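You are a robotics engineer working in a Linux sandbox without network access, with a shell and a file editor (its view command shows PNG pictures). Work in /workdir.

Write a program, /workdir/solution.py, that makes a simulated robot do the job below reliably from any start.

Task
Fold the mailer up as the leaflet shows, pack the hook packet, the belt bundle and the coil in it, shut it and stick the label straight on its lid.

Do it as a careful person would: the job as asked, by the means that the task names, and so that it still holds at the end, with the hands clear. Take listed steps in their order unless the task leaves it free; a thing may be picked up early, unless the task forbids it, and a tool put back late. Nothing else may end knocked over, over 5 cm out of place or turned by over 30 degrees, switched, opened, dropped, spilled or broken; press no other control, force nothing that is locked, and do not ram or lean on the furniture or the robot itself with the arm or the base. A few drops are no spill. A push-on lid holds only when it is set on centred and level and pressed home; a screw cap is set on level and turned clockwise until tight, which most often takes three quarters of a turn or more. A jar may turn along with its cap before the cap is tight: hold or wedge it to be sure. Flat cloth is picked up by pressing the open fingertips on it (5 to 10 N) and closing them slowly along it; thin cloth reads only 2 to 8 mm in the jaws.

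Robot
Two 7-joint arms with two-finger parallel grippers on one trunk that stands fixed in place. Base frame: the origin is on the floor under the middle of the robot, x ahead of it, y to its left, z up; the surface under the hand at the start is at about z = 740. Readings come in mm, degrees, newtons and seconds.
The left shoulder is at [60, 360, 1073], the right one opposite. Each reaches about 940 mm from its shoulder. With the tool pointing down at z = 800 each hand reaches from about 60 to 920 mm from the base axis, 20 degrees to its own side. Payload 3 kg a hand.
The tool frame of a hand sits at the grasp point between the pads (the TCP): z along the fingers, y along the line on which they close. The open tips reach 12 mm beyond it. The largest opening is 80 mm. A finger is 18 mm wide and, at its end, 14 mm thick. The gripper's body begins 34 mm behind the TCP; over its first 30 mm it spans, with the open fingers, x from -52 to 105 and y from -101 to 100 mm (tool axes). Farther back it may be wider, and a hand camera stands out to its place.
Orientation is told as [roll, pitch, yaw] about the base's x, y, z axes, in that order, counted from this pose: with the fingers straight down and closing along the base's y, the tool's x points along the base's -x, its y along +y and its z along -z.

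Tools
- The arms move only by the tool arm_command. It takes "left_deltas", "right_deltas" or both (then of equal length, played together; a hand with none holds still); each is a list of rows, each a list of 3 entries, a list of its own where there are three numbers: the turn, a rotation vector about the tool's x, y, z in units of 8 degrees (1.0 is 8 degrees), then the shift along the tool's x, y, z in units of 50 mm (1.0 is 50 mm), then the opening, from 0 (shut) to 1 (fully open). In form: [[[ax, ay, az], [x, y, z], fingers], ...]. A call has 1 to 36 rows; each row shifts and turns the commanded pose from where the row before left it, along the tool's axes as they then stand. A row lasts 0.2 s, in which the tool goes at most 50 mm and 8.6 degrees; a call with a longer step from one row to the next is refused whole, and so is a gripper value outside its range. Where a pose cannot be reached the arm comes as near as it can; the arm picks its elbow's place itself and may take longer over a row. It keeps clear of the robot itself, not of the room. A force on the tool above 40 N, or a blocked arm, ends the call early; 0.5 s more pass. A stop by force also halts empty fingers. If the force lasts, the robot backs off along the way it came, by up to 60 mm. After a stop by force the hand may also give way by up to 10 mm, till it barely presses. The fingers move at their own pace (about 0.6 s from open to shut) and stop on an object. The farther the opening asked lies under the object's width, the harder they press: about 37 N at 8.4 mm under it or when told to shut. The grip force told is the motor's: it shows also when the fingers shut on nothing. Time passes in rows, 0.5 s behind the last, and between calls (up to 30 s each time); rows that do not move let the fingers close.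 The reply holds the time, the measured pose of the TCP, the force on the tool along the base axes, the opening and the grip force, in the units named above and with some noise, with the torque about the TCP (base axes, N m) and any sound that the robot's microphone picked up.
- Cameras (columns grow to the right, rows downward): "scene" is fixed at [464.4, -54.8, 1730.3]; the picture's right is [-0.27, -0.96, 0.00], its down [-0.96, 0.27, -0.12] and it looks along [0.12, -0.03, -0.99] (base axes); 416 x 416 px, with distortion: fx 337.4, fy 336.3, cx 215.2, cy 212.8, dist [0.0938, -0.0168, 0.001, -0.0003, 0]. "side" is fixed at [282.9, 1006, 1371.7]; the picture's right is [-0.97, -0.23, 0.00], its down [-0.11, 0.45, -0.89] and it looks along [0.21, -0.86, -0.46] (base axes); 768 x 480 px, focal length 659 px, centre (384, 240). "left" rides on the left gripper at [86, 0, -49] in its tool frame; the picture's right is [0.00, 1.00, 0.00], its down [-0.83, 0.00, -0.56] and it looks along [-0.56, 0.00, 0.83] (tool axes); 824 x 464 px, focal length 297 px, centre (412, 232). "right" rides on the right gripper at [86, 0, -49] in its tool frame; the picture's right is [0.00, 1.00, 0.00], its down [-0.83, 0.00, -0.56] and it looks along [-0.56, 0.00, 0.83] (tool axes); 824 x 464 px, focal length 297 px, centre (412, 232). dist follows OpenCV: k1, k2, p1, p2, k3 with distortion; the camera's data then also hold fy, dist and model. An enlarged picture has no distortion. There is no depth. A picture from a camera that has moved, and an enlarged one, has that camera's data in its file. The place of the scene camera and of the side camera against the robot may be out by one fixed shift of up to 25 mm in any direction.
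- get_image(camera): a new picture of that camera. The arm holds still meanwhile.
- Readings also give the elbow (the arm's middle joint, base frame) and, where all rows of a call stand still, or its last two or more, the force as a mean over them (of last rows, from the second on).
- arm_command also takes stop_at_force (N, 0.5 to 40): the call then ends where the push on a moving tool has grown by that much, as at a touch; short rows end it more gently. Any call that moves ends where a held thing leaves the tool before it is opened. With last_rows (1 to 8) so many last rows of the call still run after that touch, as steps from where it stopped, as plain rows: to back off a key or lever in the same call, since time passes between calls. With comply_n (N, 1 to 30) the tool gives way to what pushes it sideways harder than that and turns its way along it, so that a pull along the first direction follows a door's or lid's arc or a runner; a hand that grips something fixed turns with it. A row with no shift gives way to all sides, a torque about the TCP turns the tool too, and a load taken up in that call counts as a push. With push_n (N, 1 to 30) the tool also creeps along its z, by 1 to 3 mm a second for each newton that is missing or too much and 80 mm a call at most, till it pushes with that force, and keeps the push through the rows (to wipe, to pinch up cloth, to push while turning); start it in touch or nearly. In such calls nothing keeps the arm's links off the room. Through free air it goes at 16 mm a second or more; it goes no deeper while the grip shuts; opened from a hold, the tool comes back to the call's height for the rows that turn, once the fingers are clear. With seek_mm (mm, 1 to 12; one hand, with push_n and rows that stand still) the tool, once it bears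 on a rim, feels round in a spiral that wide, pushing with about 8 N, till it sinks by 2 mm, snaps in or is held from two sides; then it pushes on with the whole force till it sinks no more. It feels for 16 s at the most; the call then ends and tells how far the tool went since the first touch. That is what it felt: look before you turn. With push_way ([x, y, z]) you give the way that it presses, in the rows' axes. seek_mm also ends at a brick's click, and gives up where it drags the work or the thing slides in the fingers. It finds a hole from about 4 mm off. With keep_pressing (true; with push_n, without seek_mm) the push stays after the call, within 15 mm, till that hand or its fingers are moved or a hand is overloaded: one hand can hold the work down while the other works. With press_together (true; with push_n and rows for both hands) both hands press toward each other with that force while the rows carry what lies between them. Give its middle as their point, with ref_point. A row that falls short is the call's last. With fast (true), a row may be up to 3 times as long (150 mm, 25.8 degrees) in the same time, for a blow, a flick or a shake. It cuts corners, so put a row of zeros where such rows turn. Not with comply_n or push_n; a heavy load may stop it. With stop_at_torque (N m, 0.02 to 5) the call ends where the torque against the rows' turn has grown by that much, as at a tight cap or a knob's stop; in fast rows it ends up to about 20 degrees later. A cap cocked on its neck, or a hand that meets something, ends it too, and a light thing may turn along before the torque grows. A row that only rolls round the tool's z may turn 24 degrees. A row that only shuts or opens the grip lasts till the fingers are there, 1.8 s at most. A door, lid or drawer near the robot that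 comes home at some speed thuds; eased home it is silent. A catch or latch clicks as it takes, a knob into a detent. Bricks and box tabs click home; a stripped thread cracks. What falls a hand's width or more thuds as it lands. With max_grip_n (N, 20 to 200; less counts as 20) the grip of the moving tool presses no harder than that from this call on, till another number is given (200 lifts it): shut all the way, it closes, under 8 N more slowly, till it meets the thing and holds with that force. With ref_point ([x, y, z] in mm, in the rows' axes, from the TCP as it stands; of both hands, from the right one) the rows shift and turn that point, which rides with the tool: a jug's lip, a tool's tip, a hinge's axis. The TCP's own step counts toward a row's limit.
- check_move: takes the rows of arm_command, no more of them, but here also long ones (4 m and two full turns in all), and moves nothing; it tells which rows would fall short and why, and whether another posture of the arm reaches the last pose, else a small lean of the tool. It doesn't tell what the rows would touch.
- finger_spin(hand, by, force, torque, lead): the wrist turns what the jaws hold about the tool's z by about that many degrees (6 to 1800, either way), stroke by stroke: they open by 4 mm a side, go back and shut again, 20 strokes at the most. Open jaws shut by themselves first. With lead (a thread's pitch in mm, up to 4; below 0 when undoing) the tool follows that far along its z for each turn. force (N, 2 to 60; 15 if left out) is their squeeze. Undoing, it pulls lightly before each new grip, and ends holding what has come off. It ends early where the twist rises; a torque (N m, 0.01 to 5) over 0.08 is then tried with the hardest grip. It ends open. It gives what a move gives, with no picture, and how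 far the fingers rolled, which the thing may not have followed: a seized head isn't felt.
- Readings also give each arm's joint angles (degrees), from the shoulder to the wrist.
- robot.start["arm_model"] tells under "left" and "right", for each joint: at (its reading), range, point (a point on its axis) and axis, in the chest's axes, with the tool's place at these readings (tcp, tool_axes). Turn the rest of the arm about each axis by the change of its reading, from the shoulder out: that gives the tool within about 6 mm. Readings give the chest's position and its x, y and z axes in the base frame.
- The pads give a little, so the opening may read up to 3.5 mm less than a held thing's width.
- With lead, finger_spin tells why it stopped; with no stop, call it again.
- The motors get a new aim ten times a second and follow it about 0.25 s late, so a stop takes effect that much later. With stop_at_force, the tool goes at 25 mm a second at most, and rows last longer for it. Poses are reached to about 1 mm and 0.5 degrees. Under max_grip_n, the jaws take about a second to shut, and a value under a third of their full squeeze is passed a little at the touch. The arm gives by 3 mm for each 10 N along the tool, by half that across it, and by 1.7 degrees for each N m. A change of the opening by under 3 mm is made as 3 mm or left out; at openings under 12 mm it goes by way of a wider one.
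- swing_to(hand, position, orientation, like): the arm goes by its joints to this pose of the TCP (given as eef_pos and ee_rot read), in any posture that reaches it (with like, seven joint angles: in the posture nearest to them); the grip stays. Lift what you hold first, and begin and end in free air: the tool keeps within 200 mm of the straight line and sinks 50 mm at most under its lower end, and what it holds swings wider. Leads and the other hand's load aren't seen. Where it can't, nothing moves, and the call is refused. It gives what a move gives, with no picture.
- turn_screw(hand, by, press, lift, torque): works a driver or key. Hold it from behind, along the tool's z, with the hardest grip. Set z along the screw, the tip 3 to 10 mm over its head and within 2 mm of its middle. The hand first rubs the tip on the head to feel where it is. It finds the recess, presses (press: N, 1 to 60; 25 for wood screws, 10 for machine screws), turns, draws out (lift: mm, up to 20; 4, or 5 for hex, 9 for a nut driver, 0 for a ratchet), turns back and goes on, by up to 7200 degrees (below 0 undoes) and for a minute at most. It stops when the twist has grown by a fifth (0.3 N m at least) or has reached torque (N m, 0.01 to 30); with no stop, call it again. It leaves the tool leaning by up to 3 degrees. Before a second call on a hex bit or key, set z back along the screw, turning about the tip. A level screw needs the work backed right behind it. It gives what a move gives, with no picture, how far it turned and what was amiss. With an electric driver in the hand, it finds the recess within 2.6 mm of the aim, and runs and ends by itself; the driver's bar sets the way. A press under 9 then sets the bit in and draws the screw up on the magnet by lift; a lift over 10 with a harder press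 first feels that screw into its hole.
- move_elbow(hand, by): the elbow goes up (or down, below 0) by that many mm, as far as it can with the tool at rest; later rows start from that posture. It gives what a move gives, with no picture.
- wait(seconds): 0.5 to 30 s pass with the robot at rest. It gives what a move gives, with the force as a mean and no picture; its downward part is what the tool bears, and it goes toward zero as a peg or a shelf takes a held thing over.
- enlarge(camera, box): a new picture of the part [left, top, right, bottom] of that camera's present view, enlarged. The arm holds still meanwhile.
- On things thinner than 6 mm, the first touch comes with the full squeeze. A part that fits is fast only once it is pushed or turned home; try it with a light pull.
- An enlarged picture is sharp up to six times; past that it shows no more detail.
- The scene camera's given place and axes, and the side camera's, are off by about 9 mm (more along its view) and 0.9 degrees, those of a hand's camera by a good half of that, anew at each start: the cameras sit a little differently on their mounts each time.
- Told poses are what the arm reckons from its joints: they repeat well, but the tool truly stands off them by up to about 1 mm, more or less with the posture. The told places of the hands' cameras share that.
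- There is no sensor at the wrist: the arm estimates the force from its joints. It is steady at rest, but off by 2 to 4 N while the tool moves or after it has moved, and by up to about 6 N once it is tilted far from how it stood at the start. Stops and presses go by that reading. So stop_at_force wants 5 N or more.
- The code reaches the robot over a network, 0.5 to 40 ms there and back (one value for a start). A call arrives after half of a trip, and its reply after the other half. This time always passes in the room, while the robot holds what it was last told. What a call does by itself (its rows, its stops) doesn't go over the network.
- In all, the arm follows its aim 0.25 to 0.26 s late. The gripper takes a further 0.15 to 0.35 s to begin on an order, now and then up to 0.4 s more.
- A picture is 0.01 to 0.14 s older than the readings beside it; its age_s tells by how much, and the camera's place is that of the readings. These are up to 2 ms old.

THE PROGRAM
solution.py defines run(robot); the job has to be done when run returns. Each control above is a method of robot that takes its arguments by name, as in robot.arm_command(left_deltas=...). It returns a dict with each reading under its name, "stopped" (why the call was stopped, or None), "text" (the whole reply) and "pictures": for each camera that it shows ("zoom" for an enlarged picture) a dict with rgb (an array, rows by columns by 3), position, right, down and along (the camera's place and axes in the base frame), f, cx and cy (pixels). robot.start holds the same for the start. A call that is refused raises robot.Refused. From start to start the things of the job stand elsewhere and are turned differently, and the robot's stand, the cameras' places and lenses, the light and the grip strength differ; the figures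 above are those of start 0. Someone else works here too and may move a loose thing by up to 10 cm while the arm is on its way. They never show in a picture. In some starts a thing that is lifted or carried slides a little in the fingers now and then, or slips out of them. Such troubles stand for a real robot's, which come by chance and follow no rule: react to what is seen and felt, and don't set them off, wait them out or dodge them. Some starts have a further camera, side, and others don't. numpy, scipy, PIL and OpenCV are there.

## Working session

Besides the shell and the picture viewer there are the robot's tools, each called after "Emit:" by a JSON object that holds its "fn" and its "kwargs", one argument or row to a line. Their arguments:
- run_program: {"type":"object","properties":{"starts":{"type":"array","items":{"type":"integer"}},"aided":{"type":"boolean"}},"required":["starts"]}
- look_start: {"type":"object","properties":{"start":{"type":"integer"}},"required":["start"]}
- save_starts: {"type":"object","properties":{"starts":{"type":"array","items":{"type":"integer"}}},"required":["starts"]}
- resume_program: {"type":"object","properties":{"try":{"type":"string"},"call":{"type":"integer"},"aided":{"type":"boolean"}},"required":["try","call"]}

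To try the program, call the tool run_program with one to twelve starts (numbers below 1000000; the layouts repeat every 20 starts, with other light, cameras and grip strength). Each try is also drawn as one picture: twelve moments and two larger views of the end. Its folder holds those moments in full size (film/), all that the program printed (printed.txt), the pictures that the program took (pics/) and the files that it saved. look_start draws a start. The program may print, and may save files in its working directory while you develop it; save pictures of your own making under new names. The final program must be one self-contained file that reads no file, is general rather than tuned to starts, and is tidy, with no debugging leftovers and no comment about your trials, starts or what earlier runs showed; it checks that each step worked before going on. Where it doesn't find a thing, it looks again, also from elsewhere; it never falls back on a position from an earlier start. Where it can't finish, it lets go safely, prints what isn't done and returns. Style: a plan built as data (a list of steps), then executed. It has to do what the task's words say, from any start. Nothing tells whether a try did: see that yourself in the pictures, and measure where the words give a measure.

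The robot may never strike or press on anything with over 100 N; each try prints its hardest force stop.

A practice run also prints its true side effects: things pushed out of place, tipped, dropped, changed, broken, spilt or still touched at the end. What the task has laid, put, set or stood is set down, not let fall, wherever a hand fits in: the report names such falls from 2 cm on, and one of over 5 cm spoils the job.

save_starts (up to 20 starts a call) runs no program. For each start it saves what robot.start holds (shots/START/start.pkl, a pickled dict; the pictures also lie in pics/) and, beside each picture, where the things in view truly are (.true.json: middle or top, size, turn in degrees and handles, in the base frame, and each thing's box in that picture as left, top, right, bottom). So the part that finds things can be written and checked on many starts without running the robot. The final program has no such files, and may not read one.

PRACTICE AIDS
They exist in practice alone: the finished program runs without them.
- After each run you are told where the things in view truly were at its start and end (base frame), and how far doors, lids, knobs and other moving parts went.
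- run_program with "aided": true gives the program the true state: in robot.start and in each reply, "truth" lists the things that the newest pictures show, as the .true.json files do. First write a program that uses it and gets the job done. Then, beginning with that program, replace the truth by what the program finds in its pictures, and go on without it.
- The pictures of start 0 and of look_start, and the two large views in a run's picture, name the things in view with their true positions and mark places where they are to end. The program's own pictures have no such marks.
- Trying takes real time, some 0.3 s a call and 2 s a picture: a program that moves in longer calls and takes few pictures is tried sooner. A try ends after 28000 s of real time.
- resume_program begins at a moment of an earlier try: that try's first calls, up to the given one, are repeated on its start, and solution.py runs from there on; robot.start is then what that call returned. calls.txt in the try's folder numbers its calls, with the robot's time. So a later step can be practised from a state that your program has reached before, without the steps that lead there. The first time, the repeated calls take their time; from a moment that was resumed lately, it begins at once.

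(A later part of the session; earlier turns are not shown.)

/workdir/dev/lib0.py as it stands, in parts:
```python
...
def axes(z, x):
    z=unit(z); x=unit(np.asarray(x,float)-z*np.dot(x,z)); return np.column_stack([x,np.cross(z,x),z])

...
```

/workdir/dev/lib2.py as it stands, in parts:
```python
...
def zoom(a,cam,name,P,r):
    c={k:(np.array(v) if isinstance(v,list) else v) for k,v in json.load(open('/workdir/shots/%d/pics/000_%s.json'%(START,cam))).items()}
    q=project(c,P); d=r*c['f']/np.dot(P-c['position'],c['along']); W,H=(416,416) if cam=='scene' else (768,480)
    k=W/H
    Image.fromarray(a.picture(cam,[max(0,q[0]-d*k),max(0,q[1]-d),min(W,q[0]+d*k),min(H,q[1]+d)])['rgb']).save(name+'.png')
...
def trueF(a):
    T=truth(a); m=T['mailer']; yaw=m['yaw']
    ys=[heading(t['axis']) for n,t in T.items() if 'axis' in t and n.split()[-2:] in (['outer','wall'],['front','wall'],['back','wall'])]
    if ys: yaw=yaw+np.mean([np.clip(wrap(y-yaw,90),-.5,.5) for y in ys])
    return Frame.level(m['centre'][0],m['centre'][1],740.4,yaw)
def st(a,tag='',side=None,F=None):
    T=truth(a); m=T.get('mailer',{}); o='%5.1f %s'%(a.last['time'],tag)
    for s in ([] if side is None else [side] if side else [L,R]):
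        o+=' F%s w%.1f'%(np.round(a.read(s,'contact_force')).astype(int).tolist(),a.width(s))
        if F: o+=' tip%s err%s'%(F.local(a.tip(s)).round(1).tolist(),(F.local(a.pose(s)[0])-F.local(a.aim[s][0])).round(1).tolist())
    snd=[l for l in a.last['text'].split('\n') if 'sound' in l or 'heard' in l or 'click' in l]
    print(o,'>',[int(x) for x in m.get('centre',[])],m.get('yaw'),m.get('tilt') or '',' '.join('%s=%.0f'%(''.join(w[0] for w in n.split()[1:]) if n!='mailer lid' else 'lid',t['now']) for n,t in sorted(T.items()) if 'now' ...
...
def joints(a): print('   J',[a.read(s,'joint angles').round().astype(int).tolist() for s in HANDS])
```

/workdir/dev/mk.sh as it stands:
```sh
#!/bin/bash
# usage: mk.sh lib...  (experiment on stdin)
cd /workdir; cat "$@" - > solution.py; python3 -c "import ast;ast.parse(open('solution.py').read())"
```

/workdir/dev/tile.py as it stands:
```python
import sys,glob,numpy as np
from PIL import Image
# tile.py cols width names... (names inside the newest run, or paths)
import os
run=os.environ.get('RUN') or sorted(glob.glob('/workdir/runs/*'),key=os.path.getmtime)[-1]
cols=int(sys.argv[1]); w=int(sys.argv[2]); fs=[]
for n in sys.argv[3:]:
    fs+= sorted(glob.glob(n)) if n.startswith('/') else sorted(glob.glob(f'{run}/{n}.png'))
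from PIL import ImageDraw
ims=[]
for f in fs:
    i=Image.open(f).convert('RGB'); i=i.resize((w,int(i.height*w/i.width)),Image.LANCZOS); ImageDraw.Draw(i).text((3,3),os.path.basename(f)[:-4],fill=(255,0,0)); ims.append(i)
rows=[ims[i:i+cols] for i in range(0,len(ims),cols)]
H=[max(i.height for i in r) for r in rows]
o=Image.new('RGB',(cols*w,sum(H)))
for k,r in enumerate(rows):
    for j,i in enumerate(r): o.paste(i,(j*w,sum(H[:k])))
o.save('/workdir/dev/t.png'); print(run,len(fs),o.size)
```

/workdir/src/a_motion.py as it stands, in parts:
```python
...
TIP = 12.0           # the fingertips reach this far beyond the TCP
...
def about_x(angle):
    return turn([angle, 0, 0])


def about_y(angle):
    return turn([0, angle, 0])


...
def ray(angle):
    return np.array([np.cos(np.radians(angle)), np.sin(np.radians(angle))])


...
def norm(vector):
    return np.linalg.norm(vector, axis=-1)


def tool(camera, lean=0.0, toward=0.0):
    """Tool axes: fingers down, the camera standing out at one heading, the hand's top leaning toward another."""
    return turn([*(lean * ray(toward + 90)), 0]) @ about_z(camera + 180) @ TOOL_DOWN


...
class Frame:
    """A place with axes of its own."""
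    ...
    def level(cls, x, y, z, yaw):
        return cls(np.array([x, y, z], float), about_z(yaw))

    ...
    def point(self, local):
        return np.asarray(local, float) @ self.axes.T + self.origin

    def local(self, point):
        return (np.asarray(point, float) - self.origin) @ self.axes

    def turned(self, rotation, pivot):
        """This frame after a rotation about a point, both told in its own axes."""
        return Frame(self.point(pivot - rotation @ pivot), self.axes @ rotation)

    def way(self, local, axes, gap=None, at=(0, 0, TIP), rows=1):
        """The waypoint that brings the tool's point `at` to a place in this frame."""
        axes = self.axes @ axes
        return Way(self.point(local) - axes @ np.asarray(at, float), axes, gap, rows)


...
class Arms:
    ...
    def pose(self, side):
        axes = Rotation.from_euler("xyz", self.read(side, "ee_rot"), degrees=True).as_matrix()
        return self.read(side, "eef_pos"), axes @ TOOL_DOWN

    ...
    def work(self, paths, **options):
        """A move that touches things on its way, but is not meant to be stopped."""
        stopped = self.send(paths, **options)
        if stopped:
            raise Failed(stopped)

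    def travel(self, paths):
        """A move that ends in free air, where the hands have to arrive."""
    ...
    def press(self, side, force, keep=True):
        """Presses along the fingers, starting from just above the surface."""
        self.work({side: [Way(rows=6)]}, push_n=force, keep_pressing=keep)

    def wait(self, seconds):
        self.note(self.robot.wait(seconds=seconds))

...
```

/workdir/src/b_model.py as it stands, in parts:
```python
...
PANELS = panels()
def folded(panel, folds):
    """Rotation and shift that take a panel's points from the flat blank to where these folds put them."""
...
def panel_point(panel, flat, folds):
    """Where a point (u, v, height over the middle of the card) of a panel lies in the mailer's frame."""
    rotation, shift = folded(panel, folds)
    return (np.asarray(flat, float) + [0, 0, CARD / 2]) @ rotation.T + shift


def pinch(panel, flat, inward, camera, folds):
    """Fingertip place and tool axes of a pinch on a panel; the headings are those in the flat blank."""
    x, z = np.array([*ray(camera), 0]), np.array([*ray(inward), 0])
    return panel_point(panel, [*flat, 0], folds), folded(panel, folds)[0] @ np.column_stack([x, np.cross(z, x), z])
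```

View /workdir/dev/leaf.png

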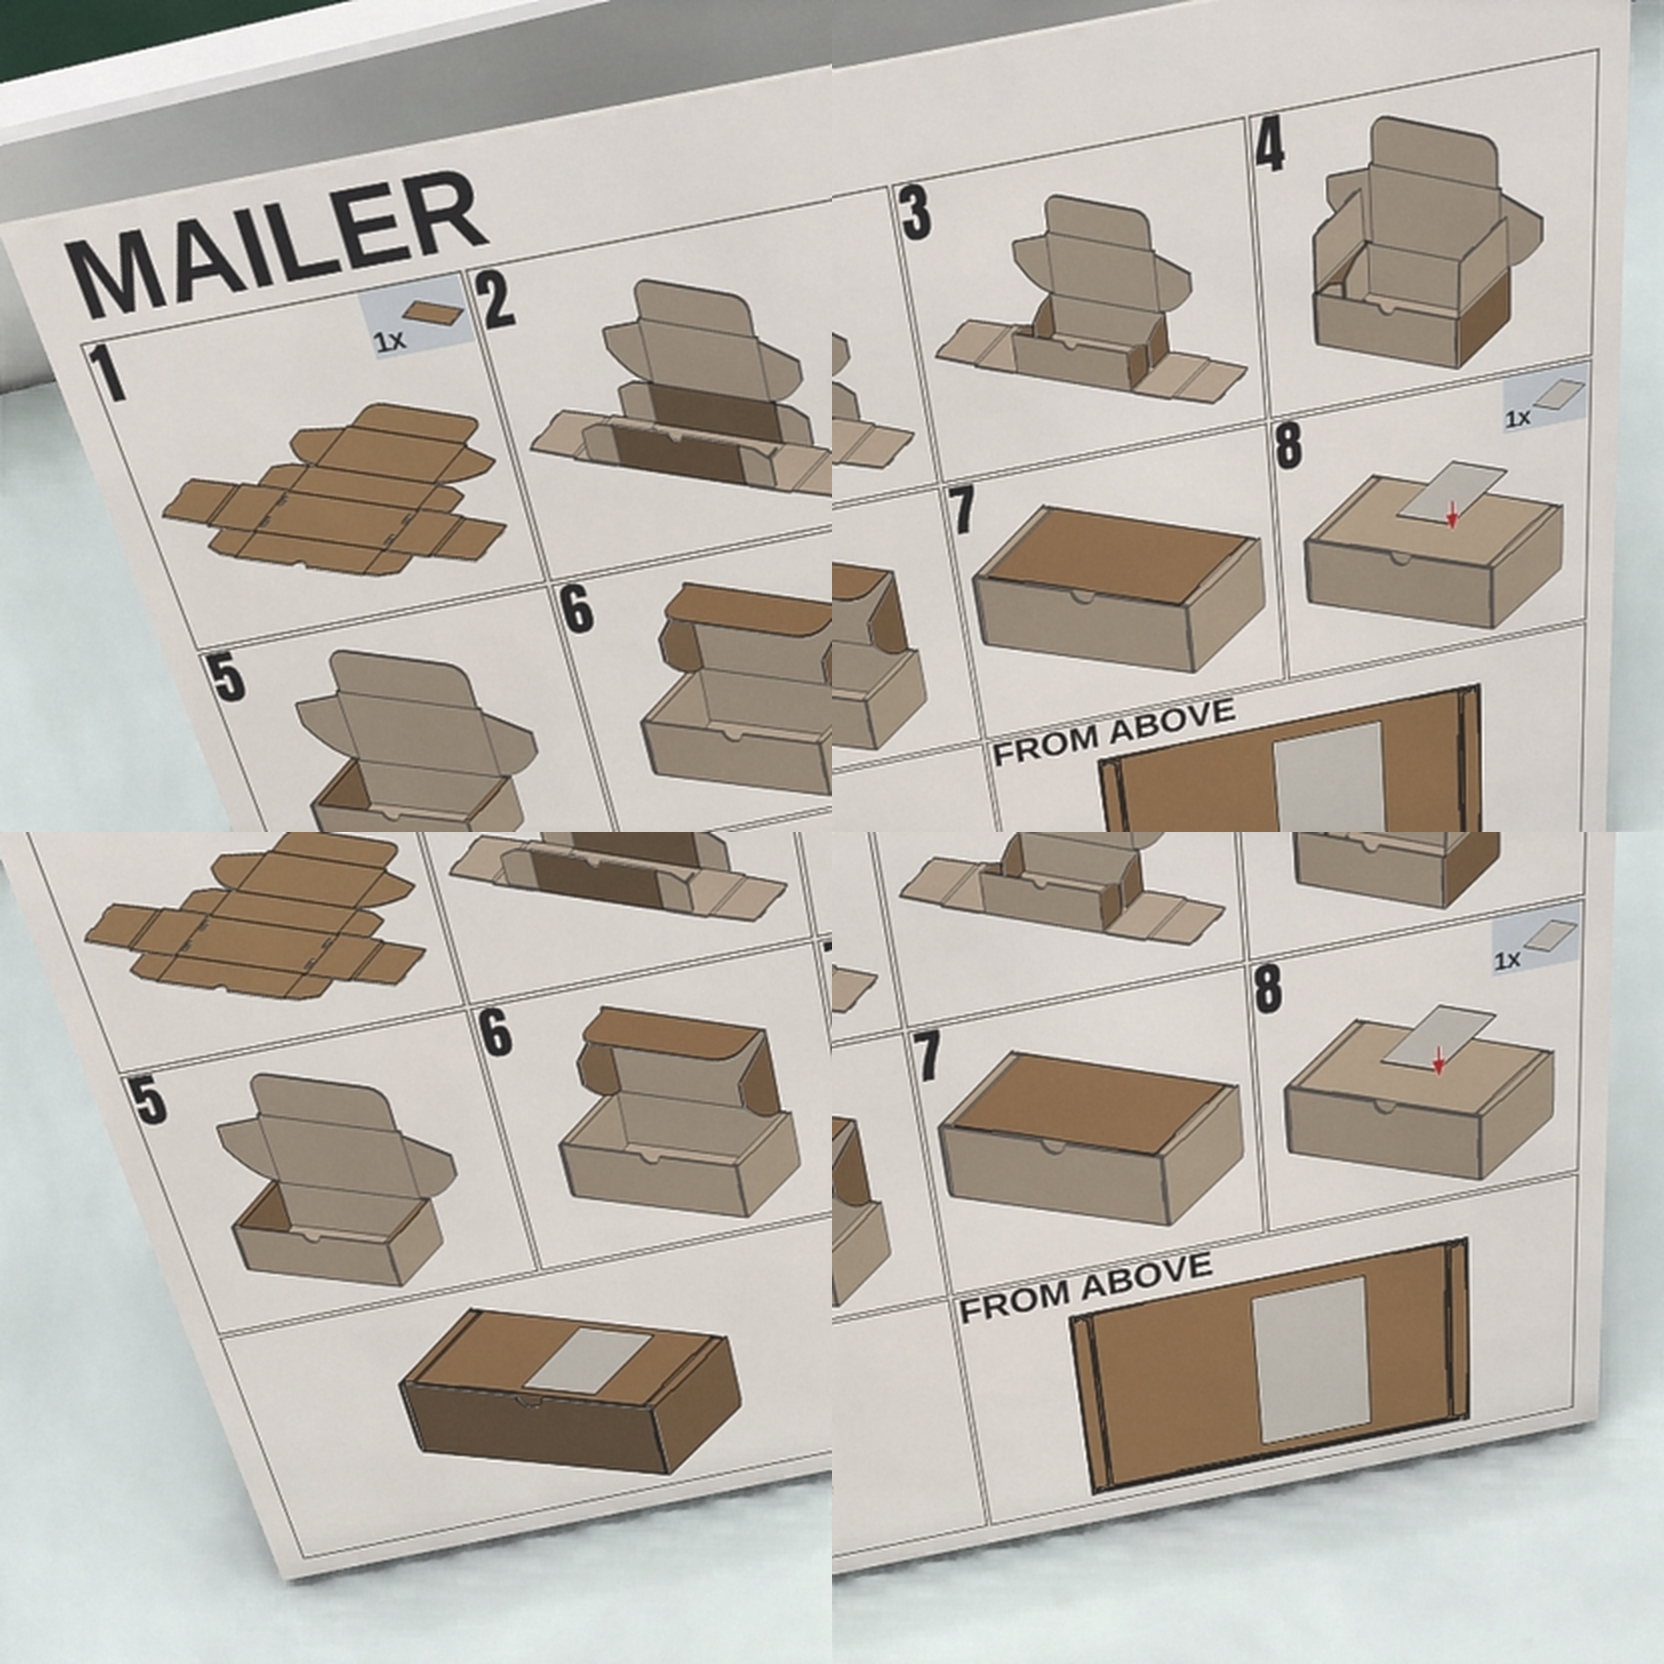

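```bash
cd /workdir; tail -3 runs/037_start0/calls.txt | cut -c1-200; cat runs/037_start0/printed.txt | cut -c1-220; cat runs/038_start0/printed.txt | cut -c1-220; ls runs/037_start0
```

```text
21 27.9 s arm_command
22 32.5 s wait
23 35.2 s arm_command
 15.3 down F[0, 0, 0] w29.9 tip[59.2, -138.2, 0.0] err[0.2, 0.3, 0.5] F[-1, -1, 0] w0.0 tip[106.3, 237.1, 0.9] err[0.3, 0.3, -0.0] > [475, 0, 742] -91.0  
 16.8 touch F[-7, 2, 2] w29.9 tip[57.6, -133.4, 0.0] err[-0.8, -2.6, 0.3] F[6, 1, 1] w0.0 tip[107.5, 230.6, 1.8] err[1.5, 2.7, 0.9] > [478, 0, 742] -91.0  
 17.9 step F[-6, 1, 0] w29.9 tip[58.2, -132.7, 19.8] err[-0.2, -2.6, -0.2] > [478, -1, 750] -91.0 5 bw=2 lid=2
 19.5 step F[-6, 2, -1] w29.9 tip[58.9, -132.2, 12.1] err[0.4, -2.1, -0.4] > [477, -2, 751] -91.0 5 bw=2 lid=2
 20.8 step F[-8, 0, 0] w29.9 tip[61.0, -129.2, 12.6] err[0.7, -3.5, 0.0] > [478, -2, 750] -91.0 5 bw=3 lid=3
 21.9 step F[-10, 0, 1] w29.7 tip[63.0, -134.0, 12.1] err[1.2, -4.8, -0.5] > [480, -1, 748] -91.0 6 bw=4 fw=2 lid=3
 23.3 step F[-12, 0, 1] w29.7 tip[62.5, -129.8, 22.9] err[0.6, -4.1, -0.1] > [482, 2, 756] -92.0 11 bw=8 fw=4 lid=4
 24.2 30 F[-18, 1, 3] w29.7 tip[62.6, -124.5, 21.9] err[1.1, -6.8, -0.1] > [485, 2, 752] -92.0 10 bw=10 fw=9 lid=2
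 25.1 40 F[-20, 0, 4] w29.7 tip[62.6, -121.0, 28.8] err[1.1, -8.1, 0.1] > [486, 2, 752] -92.0 11 bw=11 fw=13 lid=2
 26.1 50 F[-7, 0, 2] w29.9 tip[62.8, -109.6, 37.4] err[1.2, -3.1, 0.3] > [480, 2, 744] -92.0 2 bw=2 fw=48
 27.0 60 F[-6, 0, 0] w29.9 tip[62.0, -99.4, 44.4] err[0.4, -2.6, 0.5] > [479, 3, 743] -92.0 2 bw=2 fw=60
 27.9 66 F[-5, 0, 1] w29.9 tip[63.0, -91.9, 47.8] err[1.4, -1.4, 0.7] > [478, 3, 743] -92.0 2 bw=2 fw=68
 35.2 rest > [475, 4, 742] -92.0  fw=37
 46.0 pre F[0, 1, 2] w60.0 tip[-194.7, 187.0, 124.5] err[-0.3, 1.0, -0.3] F[0, 2, 0] w59.6 tip[44.8, -137.0, 99.5] err[-0.2, -0.7, -0.0] > [475, 4, 742] -92.0  fw=37
   J [[-44, 50, 52, 110, 30, 43, -209], [-14, 16, 69, 153, -98, 46, 53]]
 49.2 in F[-2, 1, 1] w59.6 tip[44.8, -84.1, 38.1] err[-0.2, 0.8, -0.2] > [475, 4, 742] -92.0  fw=37
 52.1 pinch F[0, 2, 3] w2.5 tip[44.7, -84.1, 38.8] err[-0.3, 0.7, 0.4] > [481, 3, 741] -92.0  fw=48
 53.9 rolled F[-2, 1, 1] w2.5 tip[55.7, -84.3, 64.3] err[-0.1, 0.5, -0.2] > [480, 0, 774] -91.0 12 fw=47 row=3 rwt=5
 58.7 pinch F[1, 3, 1] w2.3 tip[-118.5, 186.9, 76.8] err[-0.4, 0.9, -0.3] F[-2, -1, 1] w2.5 tip[56.2, -84.7, 64.4] err[0.4, 0.1, -0.1] > [480, -2, 775] -92.0 12 fw=48 llw=20 row=3 rwt=4
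 61.0 30 F[4, 4, 2] w2.3 tip[-128.2, 162.2, 82.2] err[-1.7, 1.9, 0.8] F[-7, -4, 7] w2.5 tip[45.4, -87.0, 39.7] err[0.4, -2.2, 1.4] > [477, 2, 749] -92.0 7 bw=11 fw=57 llw=26 lid=12 row=2
CHECK left hand would fall short: row 2, 3, 4, 5 (row 2: joint 2, 7 at its end (1 is at the shoulder); short by 11.0 mm and 11.0 degrees; another posture of the arm reaches the last pose)
 62.2 (45, 0, 12) F[8, 4, 4] w2.3 tip[-129.8, 156.2, 91.7] err[-0.1, 13.8, -7.0] F[-8, -3, 6] w2.5 tip[45.3, -87.4, 39.6] err[0.3, -2.6, 1.3] > [476, 2, 750] -92.0 9 bw=15 fw=58 llw=22 lid=12 row=2
FAILED stopped in row 23 (right hand): the held thing left the tool; the commanded pose is now the measured one
calls.txt
film
film.png
printed.txt
solution.py
```

```bash
cd /workdir; cat > dev/coll.py <<'E'
# offline clearance check: exec after a_motion+b_model
def _box(x0,x1,y0,y1,z0,z1,d=3.):
    g=np.stack(np.meshgrid(*[np.linspace(a,b,max(2,int(abs(b-a)/d)+1)) for a,b in((x0,x1),(y0,y1),(z0,z1))],indexing='ij'),-1)
    m=np.zeros(g.shape[:3],bool); m[[0,-1]]=m[:,[0,-1]]=m[:,:,[0,-1]]=True
    return g[m]
_fin=np.vstack([_box(-9,9,0,14,-6,12,1.5)]+[_box(-9.5,9.5,0,np.interp(-z,[6,24],[14,26]),z,z,1.5) for z in np.arange(-34,-6,1.5)])
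_th=np.radians(np.arange(0,360,5))
_fix={'body':_box(-31,31,-101,101,-100,-34),'block':_box(-50,-24,-18,18,-100,-45),'cam':_box(70,105,-14,14,-75,-36),
 'wrist':np.vstack([np.c_[48*np.cos(_th),48*np.sin(_th),0*_th+z] for z in np.arange(-260,-100,4)])}
def hand(w,gap):
    P=dict(_fix); P['f+']=_fin+[0,gap/2,0]; P['f-']=(_fin+[0,gap/2,0])*[1,-1,1]
    return {k:p@w.axes.T+w.point for k,p in P.items()}
def pdist(panel,folds,P):
    Rm,sh=folded(panel,folds); q=(P-sh)@Rm; o=np.array(PANELS[panel][3],float); e=np.roll(o,-1,0)-o
    keep=np.all((q[:,:2]>o.min(0)-25)&(q[:,:2]<o.max(0)+25),1)&(abs(q[:,2])<25); q=q[keep]
    if not len(q): return 25
    d=q[:,None,:2]-o; t=np.clip((d*e).sum(-1)/(e*e).sum(-1),0,1); dd=norm(d-t[...,None]*e).min(1)
    cr=((o[:,1]>q[:,None,1])!=(np.roll(o,-1,0)[:,1]>q[:,None,1]))&(d[...,0]<d[...,1]*e[:,0]/np.where(e[:,1]==0,1e-9,e[:,1]))
    ins=cr.sum(1)%2==1; h=np.maximum(abs(q[:,2]-1.5)-1.5,0)
    return np.where(ins,np.where(h==0,-np.minimum(dd,30),h),np.hypot(dd,h)).min()
def clear(w,gap,folds,F=None,lim=8,other=None):
    out=[]; H=hand(w,gap)
    for k,P in H.items():
        if P[:,2].min()-(F.origin[2] if F and F.origin[2]>100 else 0)<lim: out.append('%s/table %.0f'%(k,P[:,2].min()))
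        Q=F.local(P) if F else P
        for p in PANELS:
            d=pdist(p,folds,Q)
            if d<lim: out.append('%s/%s %.0f'%(k,p if isinstance(p,str) else p[0].replace(' ','')+'LR'[p[1]>0],d))
    if other:
        from scipy.spatial import cKDTree
        out.append('hands %.0f'%cKDTree(np.vstack(list(hand(*other).values()))).query(np.vstack(list(H.values()))[::3])[0].min())
    return ', '.join(out)
O=Frame.level(0,0,0,0); L,R=-1,1
E
cat > dev/off.sh <<'E'
#!/bin/bash
cd /workdir; cat src/a_motion.py src/b_model.py dev/coll.py "$@" - > /tmp/off.py; python3 /tmp/off.py
E
chmod +x dev/off.sh
cat > dev/e3.py <<'E'
def backwall(a,F):
    A=lambda G,t,gap,back=0,rows=1: G.way(*pinch('front',(40,-102),90,0,{'front':t}),gap,at=(0,0,TIP+back),rows=rows)
    def B(G,b,l,w,gap,back=0,rows=1,bias=0):
        p,ax=pinch(('wing',L),(-129,185),-25,-115,{'back':b,'lid':l,('wing',L):w})
        return G.way(p-bias*np.array([0,*ray(b)]),ax,gap,at=(0,0,TIP+back),rows=rows)
    G=F.turned(about_y(12),np.array([175,0,0])); H=Frame(G.origin-[0,0,8],G.axes)
    a.travel({L:[F.way((-260,100,200),tool(-110),60)],R:[F.way((50,-80,200),tool(0),60)]})
    a.travel({L:[B(H,0,0,20,80,90)],R:[A(F,45,60,80)]}); joints(a)
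    a.travel({R:[A(F,45,60)]})
    a.work({R:[A(F,45,20,rows=3),A(F,45,0,rows=5)]})
    a.work({R:[A(G,45,0,rows=6)]}); st(a,'rolled',R,F)
    a.travel({L:[B(H,0,0,20,80)]}); a.work({L:[B(H,0,0,20,20,rows=3),B(H,0,0,20,0,rows=5)]}); st(a,'pinch',0,F)
    P=F.turned(about_x(18),np.array([0,-54,0]))
    a.work({L:[B(P,0,0,25,0,rows=8)],R:[A(P,40,0)]}); st(a,'pitched',0,F)
    a.work({R:[A(P,40,40,rows=4)]}); a.travel({R:[A(P,40,40,60),F.way((120,-60,170),tool(0),66),F.way((215,0,60),tool(0),66)]}); st(a,'free')
    a.work({R:[F.way((215,0,7),tool(0),66,rows=8)],L:[B(F,30,0,25,0,rows=8)]}); st(a,'down',0,F)
    a.work({R:[F.way((215,0,-3),tool(0),rows=4)]}); a.press(R,28); st(a,'held',0,F)
    path=[(45,0,12),(60,0,0),(75,0,0),(90,-8,0),(105,-22,0),(120,-37,0),(130,-47,0),(137,-54,0)]
    for q in path:
        a.work({L:[B(F,*q,0,rows=3,bias=1)]})
        if q[0]%30==0 or q[0]>130: st(a,q,L)
    joints(a); zoom(a,'side','b',F.point((0,30,80)),200)
    a.wait(10)
    a.work({L:[B(F,*q,0,rows=2) for q in [(120,-48,0),(100,-40,0),(83,-32,0)]]}); st(a,'back',L,F)
    a.work({L:[B(F,83,-32,0,30,rows=4)]}); a.travel({L:[B(F,83,-32,0,30,60)]}); st(a,'free')
    zoom(a,'side','c',F.point((0,30,80)),200)
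E
dev/mk.sh src/a_motion.py src/b_model.py dev/lib2.py dev/e3.py <<'E'
def exp(a): backwall(a,Frame.level(475,4,740.4,-92))
E
```

```text
(no output)
```

Emit:
{"fn": "resume_program", "kwargs": {
  "try": "runs/037_start0",
  "call": 23,
  "aided": true
}}

```text
start 0: the program ran to its end; ended at 103 s after 33 calls; force stops 0; side effects: sample box right inner is still touched; picture: runs/044_start0/film.png
truly, at the start (base frame, mm): mailer middle [458.0, -29.0, 741.0], turned -102.0 degrees; hook packet middle [670.0, 162.0, 748.0], turned -180.0 degrees; mailer inside top [462.0, -30.0, 743.0], turned -102.0 degrees; belt bundle middle [433.0, 276.0, 748.0], turned 98.0 degrees; coil middle [629.0, 254.0, 748.0], turned -105.0 degrees; label middle [618.0, -351.0, 815.0], turned -90.0 degrees; mailer left inner wall middle [501.0, 179.0, 741.0], turned to 0.0 degrees (shut 90.0, open 0.0); mailer right back ear middle [518.0, -168.0, 741.0], turned to 0.0 degrees (shut 90.0, open 0.0); mailer right wall top middle [422.0, -202.0, 741.0], turned to 0.0 degrees (shut 90.0, open 0.0); mailer right outer wall middle [430.0, -164.0, 741.0], turned to -0.0 degrees (shut 90.0, open 0.0); mailer left wall top middle [494.0, 143.0, 741.0], turned to 0.0 degrees (shut 90.0, open 0.0); mailer right inner wall middle [414.0, -238.0, 741.0], turned to 0.0 degrees (shut 90.0, open 0.0); mailer right lid wing middle [605.0, -180.0, 741.0], turned to 0.0 degrees (shut 90.0, open 0.0); mailer left outer wall middle [486.0, 106.0, 741.0], turned to -0.0 degrees (shut 90.0, open 0.0); mailer right front ear middle [347.0, -133.0, 741.0], turned to -0.0 degrees (shut 90.0, open 0.0); mailer left front ear middle [398.0, 110.0, 741.0], turned to -0.0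 degrees (shut 90.0, open 0.0)
truly, at the end (base frame, mm): mailer middle [469.0, 6.0, 743.0], turned -90.0 degrees; hook packet middle [670.0, 170.0, 748.0], turned 178.0 degrees; mailer inside top [473.0, 6.0, 745.0], turned -90.0 degrees; belt bundle middle [432.0, 281.0, 748.0], turned 99.0 degrees; coil middle [629.0, 254.0, 748.0], turned -105.0 degrees; label middle [618.0, -351.0, 815.0], turned -90.0 degrees; mailer right inner wall middle [468.0, -207.0, 741.0], turned to 0.7 degrees (shut 90.0, open 0.0); mailer right wall top middle [468.0, -170.0, 741.0], turned to -0.3 degrees (shut 90.0, open 0.0); mailer right outer wall middle [468.0, -132.0, 742.0], turned to 0.4 degrees (shut 90.0, open 0.0); mailer left lid wing middle [580.0, 121.0, 849.0], turned to 1.4 degrees (shut 90.0, open 0.0); mailer right back ear middle [532.0, -119.0, 773.0], turned to 1.2 degrees (shut 90.0, open 0.0); mailer right front ear middle [388.0, -118.0, 761.0], turned to 0.0 degrees (shut 90.0, open 0.0); mailer left back ear middle [535.0, 129.0, 776.0], turned to -0.4 degrees (shut 90.0, open 0.0); mailer right lid wing middle [578.0, -114.0, 846.0], turned to 1.3 degrees (shut 90.0, open 0.0); mailer left inner wall middle [471.0, 218.0, 753.0], turned to 2.3 degrees (shut 90.0, open 0.0); mailer left wall top middle [470.0, 181.0, 748.0], turned to 2.6 degrees (shut 90.0, open 0.0)
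truly, parts that move: mailer left inner wall turns from 90 (shut) to 0 (open) degrees: 0 at the start, 0 to 3.9 on the way, 2.3 at the end; mailer right back ear turns from 90 (shut) to 0 (open) degrees: 0 at the start, 0 to 1.2 on the way, 1.2 at the end; mailer right wall top turns from 90 (shut) to 0 (open) degrees: 0 at the start, -0.6 to 2.5 on the way, -0.3 at the end; mailer right outer wall turns from 90 (shut) to 0 (open) degrees: -0 at the start, -3.1 to 5.5 on the way, 0.4 at the end; mailer left wall top turns from 90 (shut) to 0 (open) degrees: 0 at the start, 0 to 4.5 on the way, 2.6 at the end; mailer right inner wall turns from 90 (shut) to 0 (open) degrees: 0 at the start, 0 to 3 on the way, 0.7 at the end; mailer right lid wing turns from 90 (shut) to 0 (open) degrees: 0 at the start, 0 to 1.3 on the way, 1.3 at the end; mailer left outer wall turns from 90 (shut) to 0 (open) degrees: -0 at the start, -0 to 3 on the way, 2.4 at the end
   J [[-8, 59, 13, 68, 39, 90, -27], [12, 12, 48, 152, -99, 47, 60]]
 51.2 rolled F[-2, 2, 0] w2.8 tip[50.9, -88.2, 61.5] err[0.5, -0.3, -1.2] > [476, 0, 776] -92.0 12 fw=42 riw=2 row=5 rwt=2
 55.7 pinch F[-1, -2, 2] w2.5 tip[-117.3, 185.5, 68.2] err[-0.1, 0.4, -0.4] F[0, 2, 0] w2.8 tip[50.6, -87.9, 61.4] err[0.3, -0.0, -1.3] > [477, 0, 776] -92.0 12 fw=42 llw=19 row=6 rwt=2
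 57.9 pitched F[0, -3, 0] w2.5 tip[-125.1, 168.9, 89.3] err[0.4, 0.9, -0.9] F[0, 4, 0] w2.8 tip[39.4, -98.8, 19.2] err[-0.5, 0.2, -0.2] > [474, 5, 759] -92.0 18 fw=40 llw=24
 71.0 free > [474, 6, 760] -91.0 16 llw=22 row=2
 73.2 down F[-1, -2, 1] w2.5 tip[-125.0, 160.0, 80.1] err[0.5, 0.5, -0.5] F[1, 3, 3] w66.0 tip[215.0, 1.3, 8.5] err[-0.0, 1.2, 1.5] > [471, 5, 751] -91.0 4 bw=13 llw=22 lid=13
 76.2 held F[-1, -4, 1] w2.5 tip[-124.8, 159.7, 80.0] err[0.8, 0.2, -0.6] F[-2, -1, 27] w66.0 tip[214.5, 1.2, 2.0] err[0.0, 0.0, 0.0] > [470, 5, 754] -91.0 3 bw=16 llw=21 lid=14 riw=3 row=-2 rwt=2
 79.3 (60, 0, 0) F[2, -2, 1] w2.5 > [468, 6, 747] -90.0 1 bw=49 llw=-2 lid=10
 81.7 (90, -8, 0) F[2, 0, 3] w2.5 > [468, 6, 742] -90.0  low=2 lid=3
 84.0 (120, -37, 0) F[1, 1, 22] w2.5 > [468, 6, 742] -90.0 1 lbe=-3 llw=-2 low=3 lwt=4 lid=-24 row=-2
 86.2 (137, -54, 0) F[-6, 2, 19] w2.8 > [468, 6, 742] -90.0 1 lbe=-4 liw=4 llw=-4 low=3 lwt=4 row=-2
   J [[-30, 26, 38, 137, 72, 53, -144], [5, 25, 10, 146, -24, 10, -51]]
 99.7 back F[0, -1, 2] w2.5 tip[-129.6, 102.3, 117.7] err[-0.6, 0.8, -0.4] > [469, 6, 743] -90.0 1 low=2 lid=-23
102.9 free > [469, 6, 743] -90.0 1 liw=2 lwt=3
```

```bash
cd /workdir; python3 dev/tile.py 2 700 b c; sed -n 1,40p runs/044_start0/calls.txt | awk '{printf "%s %s %s | ",$1,$2,$4}'
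```

```text
/workdir/runs/044_start0 2 (1400, 437)
1 2.3 arm_command | 2 3.8 arm_command | 3 4.7 arm_command | 4 6.5 arm_command | 5 8.2 arm_command | 6 10.3 arm_command | 7 11.9 arm_command | 8 12.8 arm_command | 9 13.8 arm_command | 10 15.3 arm_command | 11 16.8 arm_command | 12 17.9 arm_command | 13 19.5 arm_command | 14 20.8 arm_command | 15 21.9 arm_command | 16 23.3 arm_command | 17 24.2 arm_command | 18 25.1 arm_command | 19 26.1 arm_command | 20 27.0 arm_command | 21 27.9 arm_command | 22 32.5 wait | 23 35.2 arm_command | 24 38.7 arm_command | 25 39.7 arm_command | 26 40.6 arm_command | 27 43.3 arm_command | 28 44.3 arm_command | 29 45.2 arm_command | 30 46.5 arm_command | 31 49.5 arm_command | 32 51.2 arm_command | 33 52.5 arm_command | 34 55.7 arm_command | 35 57.9 arm_command | 36 64.0 arm_command | 37 69.2 arm_command | 38 70.1 arm_command | 39 71.0 arm_command | 40 73.2 arm_command | 
```

View /workdir/dev/t.png

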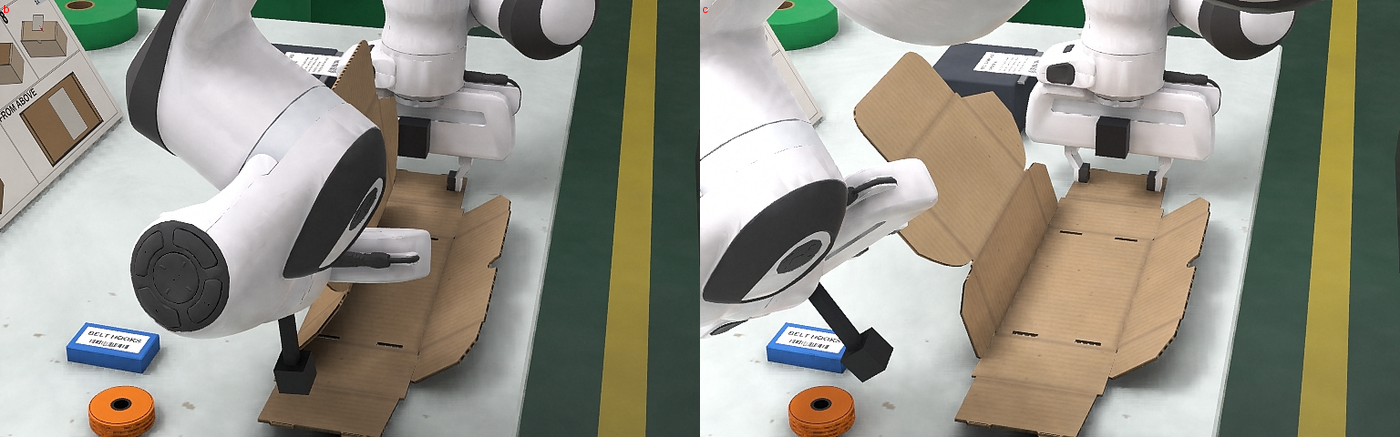

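```bash
cd /workdir
cat > dev/e4.py <<'E'
def holder(F,s,t=90,gap=0,back=0,rows=1,lean=15,u=78):
    # hand s pinches the front wall near its own end
    c=90-90*s
    return F.way(*pinch('front',(s*u,-102),90+s*lean,c+s*lean,{'front':t}),gap,at=(0,0,TIP+back),rows=rows)
def ear(F,s,e,phi,wall,z=38,rows=2,out=0):
    # e=-1 front, +1 back
    lean=np.interp(phi,[0,60,120],[28,15,8]) if e>0 else 0
    axes=about_y(s*np.interp(phi,[60,120],[0,10]))@tool(-90,lean,-90)
    r=np.interp(phi,[0,60,90,120],[41,41,45,38]); cx=np.interp(phi,[80,100],[9,-9])
    p=panel_point(('back ear' if e>0 else 'front ear',s),(s*(100+r),e*(54+z),-1.5),{'front':wall,'back':wall,('back ear',s):phi,('front ear',s):phi})
    corner=axes@np.array([0,0,0.]); 
    centre=p+axes[:,1]*np.sign(axes[0,1])*s*14+axes[:,0]*(-e*cx)+[s*out,0,0]
    return F.way(centre,axes,0,rows=rows)
E
dev/off.sh dev/e4.py <<'E'
for q in [(90,-8),(120,-37),(137,-54)]:
    f={'back':q[0],'lid':q[1],'front':80}
    print(q,clear(O.way(*pinch(('wing',L),(-129,185),-25,-115,f)),3,f,lim=25))
H=holder(O,L)
print('holder',clear(H,3,{'front':90,'back':80,'lid':-20},lim=15))
for e in (-1,1):
  for phi in (-12,0,30,60,90,120,140,160):
    f={'front':90,'back':80,'lid':-20,('front ear',R):phi if e<0 else 90,('back ear',R):phi if e>0 else 0}
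    w=ear(O,R,e,phi,90 if e<0 else 80)
    print(e,phi,(w.point+12*w.axes[:,2]).round(),clear(w,0,f,lim=12,other=(H,3)))
E
```

```text
(90, -8) body/wingL 18, f+/wingL -23, f-/wingL -23
(120, -37) body/wingL 18, f+/wingL -23, f-/wingL -23
(137, -54) body/wingL 18, f+/wingL -22, f-/wingL -23
holder f+/front -20, f+/frontearL 7, f-/front -10, f-/frontearL 7
-1 -12 [154. -73.  40.] f+/frontearR -9, f-/frontearR 5, hands 97
-1 0 [155. -64.  40.] f+/frontearR -9, f-/frontearR 5, hands 98
-1 30 [150. -44.  40.] f+/frontearR 0, f-/frontearR 8, hands 94
-1 60 [136. -28.  40.] f+/frontearR -9, hands 79
-1 90 [115.  -9.  38.] f+/frontearR 0, hands 65
-1 120 [ 96. -11.  37.] f+/frontearR 0, f-/frontearR 12, hands 51
-1 140 [ 86. -19.  37.] body/front 12, f+/frontearR -12, f-/frontearR 9, hands 41
-1 160 [ 79. -31.  37.] body/front 10, body/frontearR 11, f+/frontearR 0, f-/frontearR 5, hands 34
1 -12 [154.  78.  41.] body/lid -30, body/wingR -18, block/wingR -16, f+/wingR 10, f+/backearR -10, f-/backearR 5, hands 104
1 0 [155.  70.  43.] body/lid 4, body/wingR 4, block/wingR 4, f+/backearR -9, f-/backearR 5, hands 103
1 30 [150.  50.  46.] f+/backearR -9, f-/backearR 6, hands 96
1 60 [136.  35.  47.] f+/backearR -9, f-/backearR 10, hands 82
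1 90 [115.  16.  46.] f+/frontearR 10, f+/backearR -4, hands 65
1 120 [96. 19. 41.] cam/front 9, cam/frontearR 10, f+/frontearR 12, f+/backearR -12, f-/frontearR 12, f-/backearR 12, hands 53
1 140 [85. 26. 40.] block/wingR 11, cam/front 5, cam/frontearR 6, f+/backearR 0, f-/backearR 9, hands 47
1 160 [78. 37. 38.] body/lid 10, body/wingR 9, block/lid 2, block/wingR 1, cam/front 1, cam/frontearR 2, f+/backearR -12, f-/backearR 4, hands 46
```

```bash
cd /workdir; cat > dev/e4.py <<'E'
def holder(F,s,t=90,gap=0,back=0,rows=1,lean=15,u=78):
    # hand s pinches the front wall near its own end
    c=90-90*s
    return F.way(*pinch('front',(s*u,-102),90+s*lean,c+s*lean,{'front':t}),gap,at=(0,0,TIP+back),rows=rows)
def ear(F,s,e,phi,wall,z=40,rows=2,out=0,up=0):
    # e=-1 front, +1 back
    lean=np.interp(phi,[0,45,110],[35,20,2]) if e>0 else 0
    axes=about_y(s*np.interp(phi,[60,120],[0,6]))@tool(-90,lean,-90)
    r=np.interp(phi,[0,60,90,120],[38,40,45,38]); cx=np.interp(phi,[80,100],[9,-9])
    p=panel_point(('back ear' if e>0 else 'front ear',s),(s*(100+r),e*(54+z),-1.5),{'front':wall,'back':wall,('back ear',s):phi,('front ear',s):phi})
    centre=p+axes[:,1]*np.sign(axes[0,1])*s*14+axes[:,0]*(-e*cx)+[s*out,0,up]
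    return F.way(centre,axes,0,rows=rows)
def ears(a,F,s):
    for e,wall in ((-1,90),(1,80)):
        E=lambda phi,**k: ear(F,s,e,phi,wall,**k)
        a.travel({s:[E(-14,out=45,up=70),E(-14,out=45),E(-14)]})
        for ps in ((0,30,60,80,100),(120,135),(150,),(160,)):
            a.work({s:[E(p) for p in ps]}); st(a,'ear%d'%ps[-1],s)
        zoom(a,'scene','e%d'%e,F.point((60,0,50)),130)
        a.wait(8)
        a.travel({s:[E(p,rows=1) for p in (130,100,80)]+[E(80,out=40)]}); st(a,'rest',s)
E
dev/off.sh dev/e4.py <<'E'
H=holder(O,L)
for e in (1,):
  for phi in (-14,0,30,60,90,120,140,160):
    f={'front':90,'back':80,'lid':-28,('front ear',R):phi if e<0 else 90,('back ear',R):phi if e>0 else 0}
    w=ear(O,R,e,phi,90 if e<0 else 80)
    print(e,phi,(w.point+12*w.axes[:,2]).round(),clear(w,0,f,lim=12,other=(H,3)))
E
cat > dev/e3.py <<'E'
def frontwall(a,F):
    A=lambda G,t,gap,back=0,rows=1: G.way(*pinch('front',(40,-106),90,0,{'front':t}),gap,at=(0,0,TIP+back),rows=rows)
    a.travel({L:[F.way((-260,100,200),tool(-110),60)],R:[F.way((50,-80,200),tool(0),60)]})
    a.travel({R:[A(F,42,60,80)]}); a.travel({R:[A(F,42,60)]})
    a.work({R:[A(F,42,20,rows=3),A(F,42,0,rows=5)]}); st(a,'pinch',R)
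    D=Frame(F.origin-[0,0,2],F.axes)
    for ts in ((60,75,90),(105,118),(128,)): a.work({R:[A(D,t,0,rows=3) for t in ts]}); st(a,ts[-1],R,F)
    a.wait(9); a.work({R:[A(F,t,0,rows=2) for t in (110,95,80)]}); st(a,'80',R,F)
def backwall(a,F):
    A=lambda G,t,gap,back=0,rows=1: G.way(*pinch('front',(40,-106),90,0,{'front':t}),gap,at=(0,0,TIP+back),rows=rows)
    def B(G,b,l,w,gap,back=0,rows=1,bias=0):
        p,ax=pinch(('wing',L),(-129,185),-25,-115,{'back':b,'lid':l,('wing',L):w})
        return G.way(p-bias*np.array([0,*ray(b)]),ax,gap,at=(0,0,TIP+back),rows=rows)
    G=F.turned(about_y(12),np.array([175,0,0])); H=Frame(G.origin-[0,0,8],G.axes)
    a.travel({R:[A(G,80,0,rows=6)],L:[B(H,0,0,20,80,90)]}); st(a,'rolled',R,F)
    a.travel({L:[B(H,0,0,20,80)]}); a.work({L:[B(H,0,0,20,20,rows=3),B(H,0,0,20,0,rows=5)]}); st(a,'pinch',0,F)
    P=F.turned(about_x(18),np.array([0,-54,0]))
    a.work({L:[B(P,0,0,25,0,rows=8)],R:[A(P,80,0)]}); st(a,'pitched',0,F)
    a.work({R:[A(P,80,40,rows=4)]}); a.travel({R:[A(P,80,40,60),F.way((215,0,110),tool(0),66),F.way((215,0,50),tool(0),66)]})
    a.work({R:[F.way((215,0,6),tool(0),66,rows=8)],L:[B(F,40,-3,18,0,rows=8)]}); st(a,'down',0,F)
    a.work({R:[F.way((215,0,-3),tool(0),rows=4)]}); a.press(R,28); st(a,'held',0,F)
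    bias=0
    for qs in ([(60,-3,0)],[(75,-3,0),(90,-12,0)],[(105,-28,0)],[(120,-44,0)],[(130,-55,0)],[(137,-62,0)]):
        a.work({L:[B(F,*q,0,rows=3,bias=bias) for q in qs]})
        bias-=(F.local(a.pose(L)[0])-F.local(a.aim[L][0]))@np.array([0,*ray(qs[-1][0])]); st(a,(qs[-1],round(bias,1)),L)
    zoom(a,'side','b',F.point((0,30,80)),200)
    a.wait(10)
    a.work({L:[B(F,*q,0,rows=2) for q in [(120,-54,0),(100,-44,0),(83,-34,0)]]})
    a.work({L:[B(F,83,-34,0,30,rows=4)]}); a.travel({L:[B(F,83,-34,0,30,60),F.way((-230,-20,220),tool(180),60)]}); 
    a.travel({R:[F.way((215,0,40),tool(0),66),F.way((230,-50,200),tool(-90),0)]}); st(a,'free')
E
dev/mk.sh src/a_motion.py src/b_model.py dev/lib2.py dev/e3.py dev/e4.py <<'E'
def exp(a):
    F=Frame.level(475,4,740.4,-92); frontwall(a,F); F=trueF(a); backwall(a,F)
E
```

```text
1 -14 [151.  79.  44.] body/lid 8, body/wingR 8, f+/wingR 12, f+/backearR -13, f-/backearR 2, hands 98
1 0 [152.  70.  46.] f+/backearR -12, f-/backearR 2, hands 97
1 30 [149.  51.  48.] f+/backearR -11, f-/backearR 4, hands 94
1 60 [135.  36.  49.] f+/backearR -10, f-/backearR 9, hands 81
1 90 [115.  17.  48.] f+/frontearR 11, f+/backearR -4, hands 64
1 120 [96. 19. 45.] f+/backearR -12, f-/backearR 12, hands 51
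1 140 [86. 27. 44.] block/lid 12, block/wingR 10, f+/backearR -12, f-/backearR 9, hands 47
1 160 [79. 38. 42.] body/lid 9, body/wingR 7, block/lid 1, block/wingR 1, f+/backearR -12, f-/backearR 5, hands 43
```

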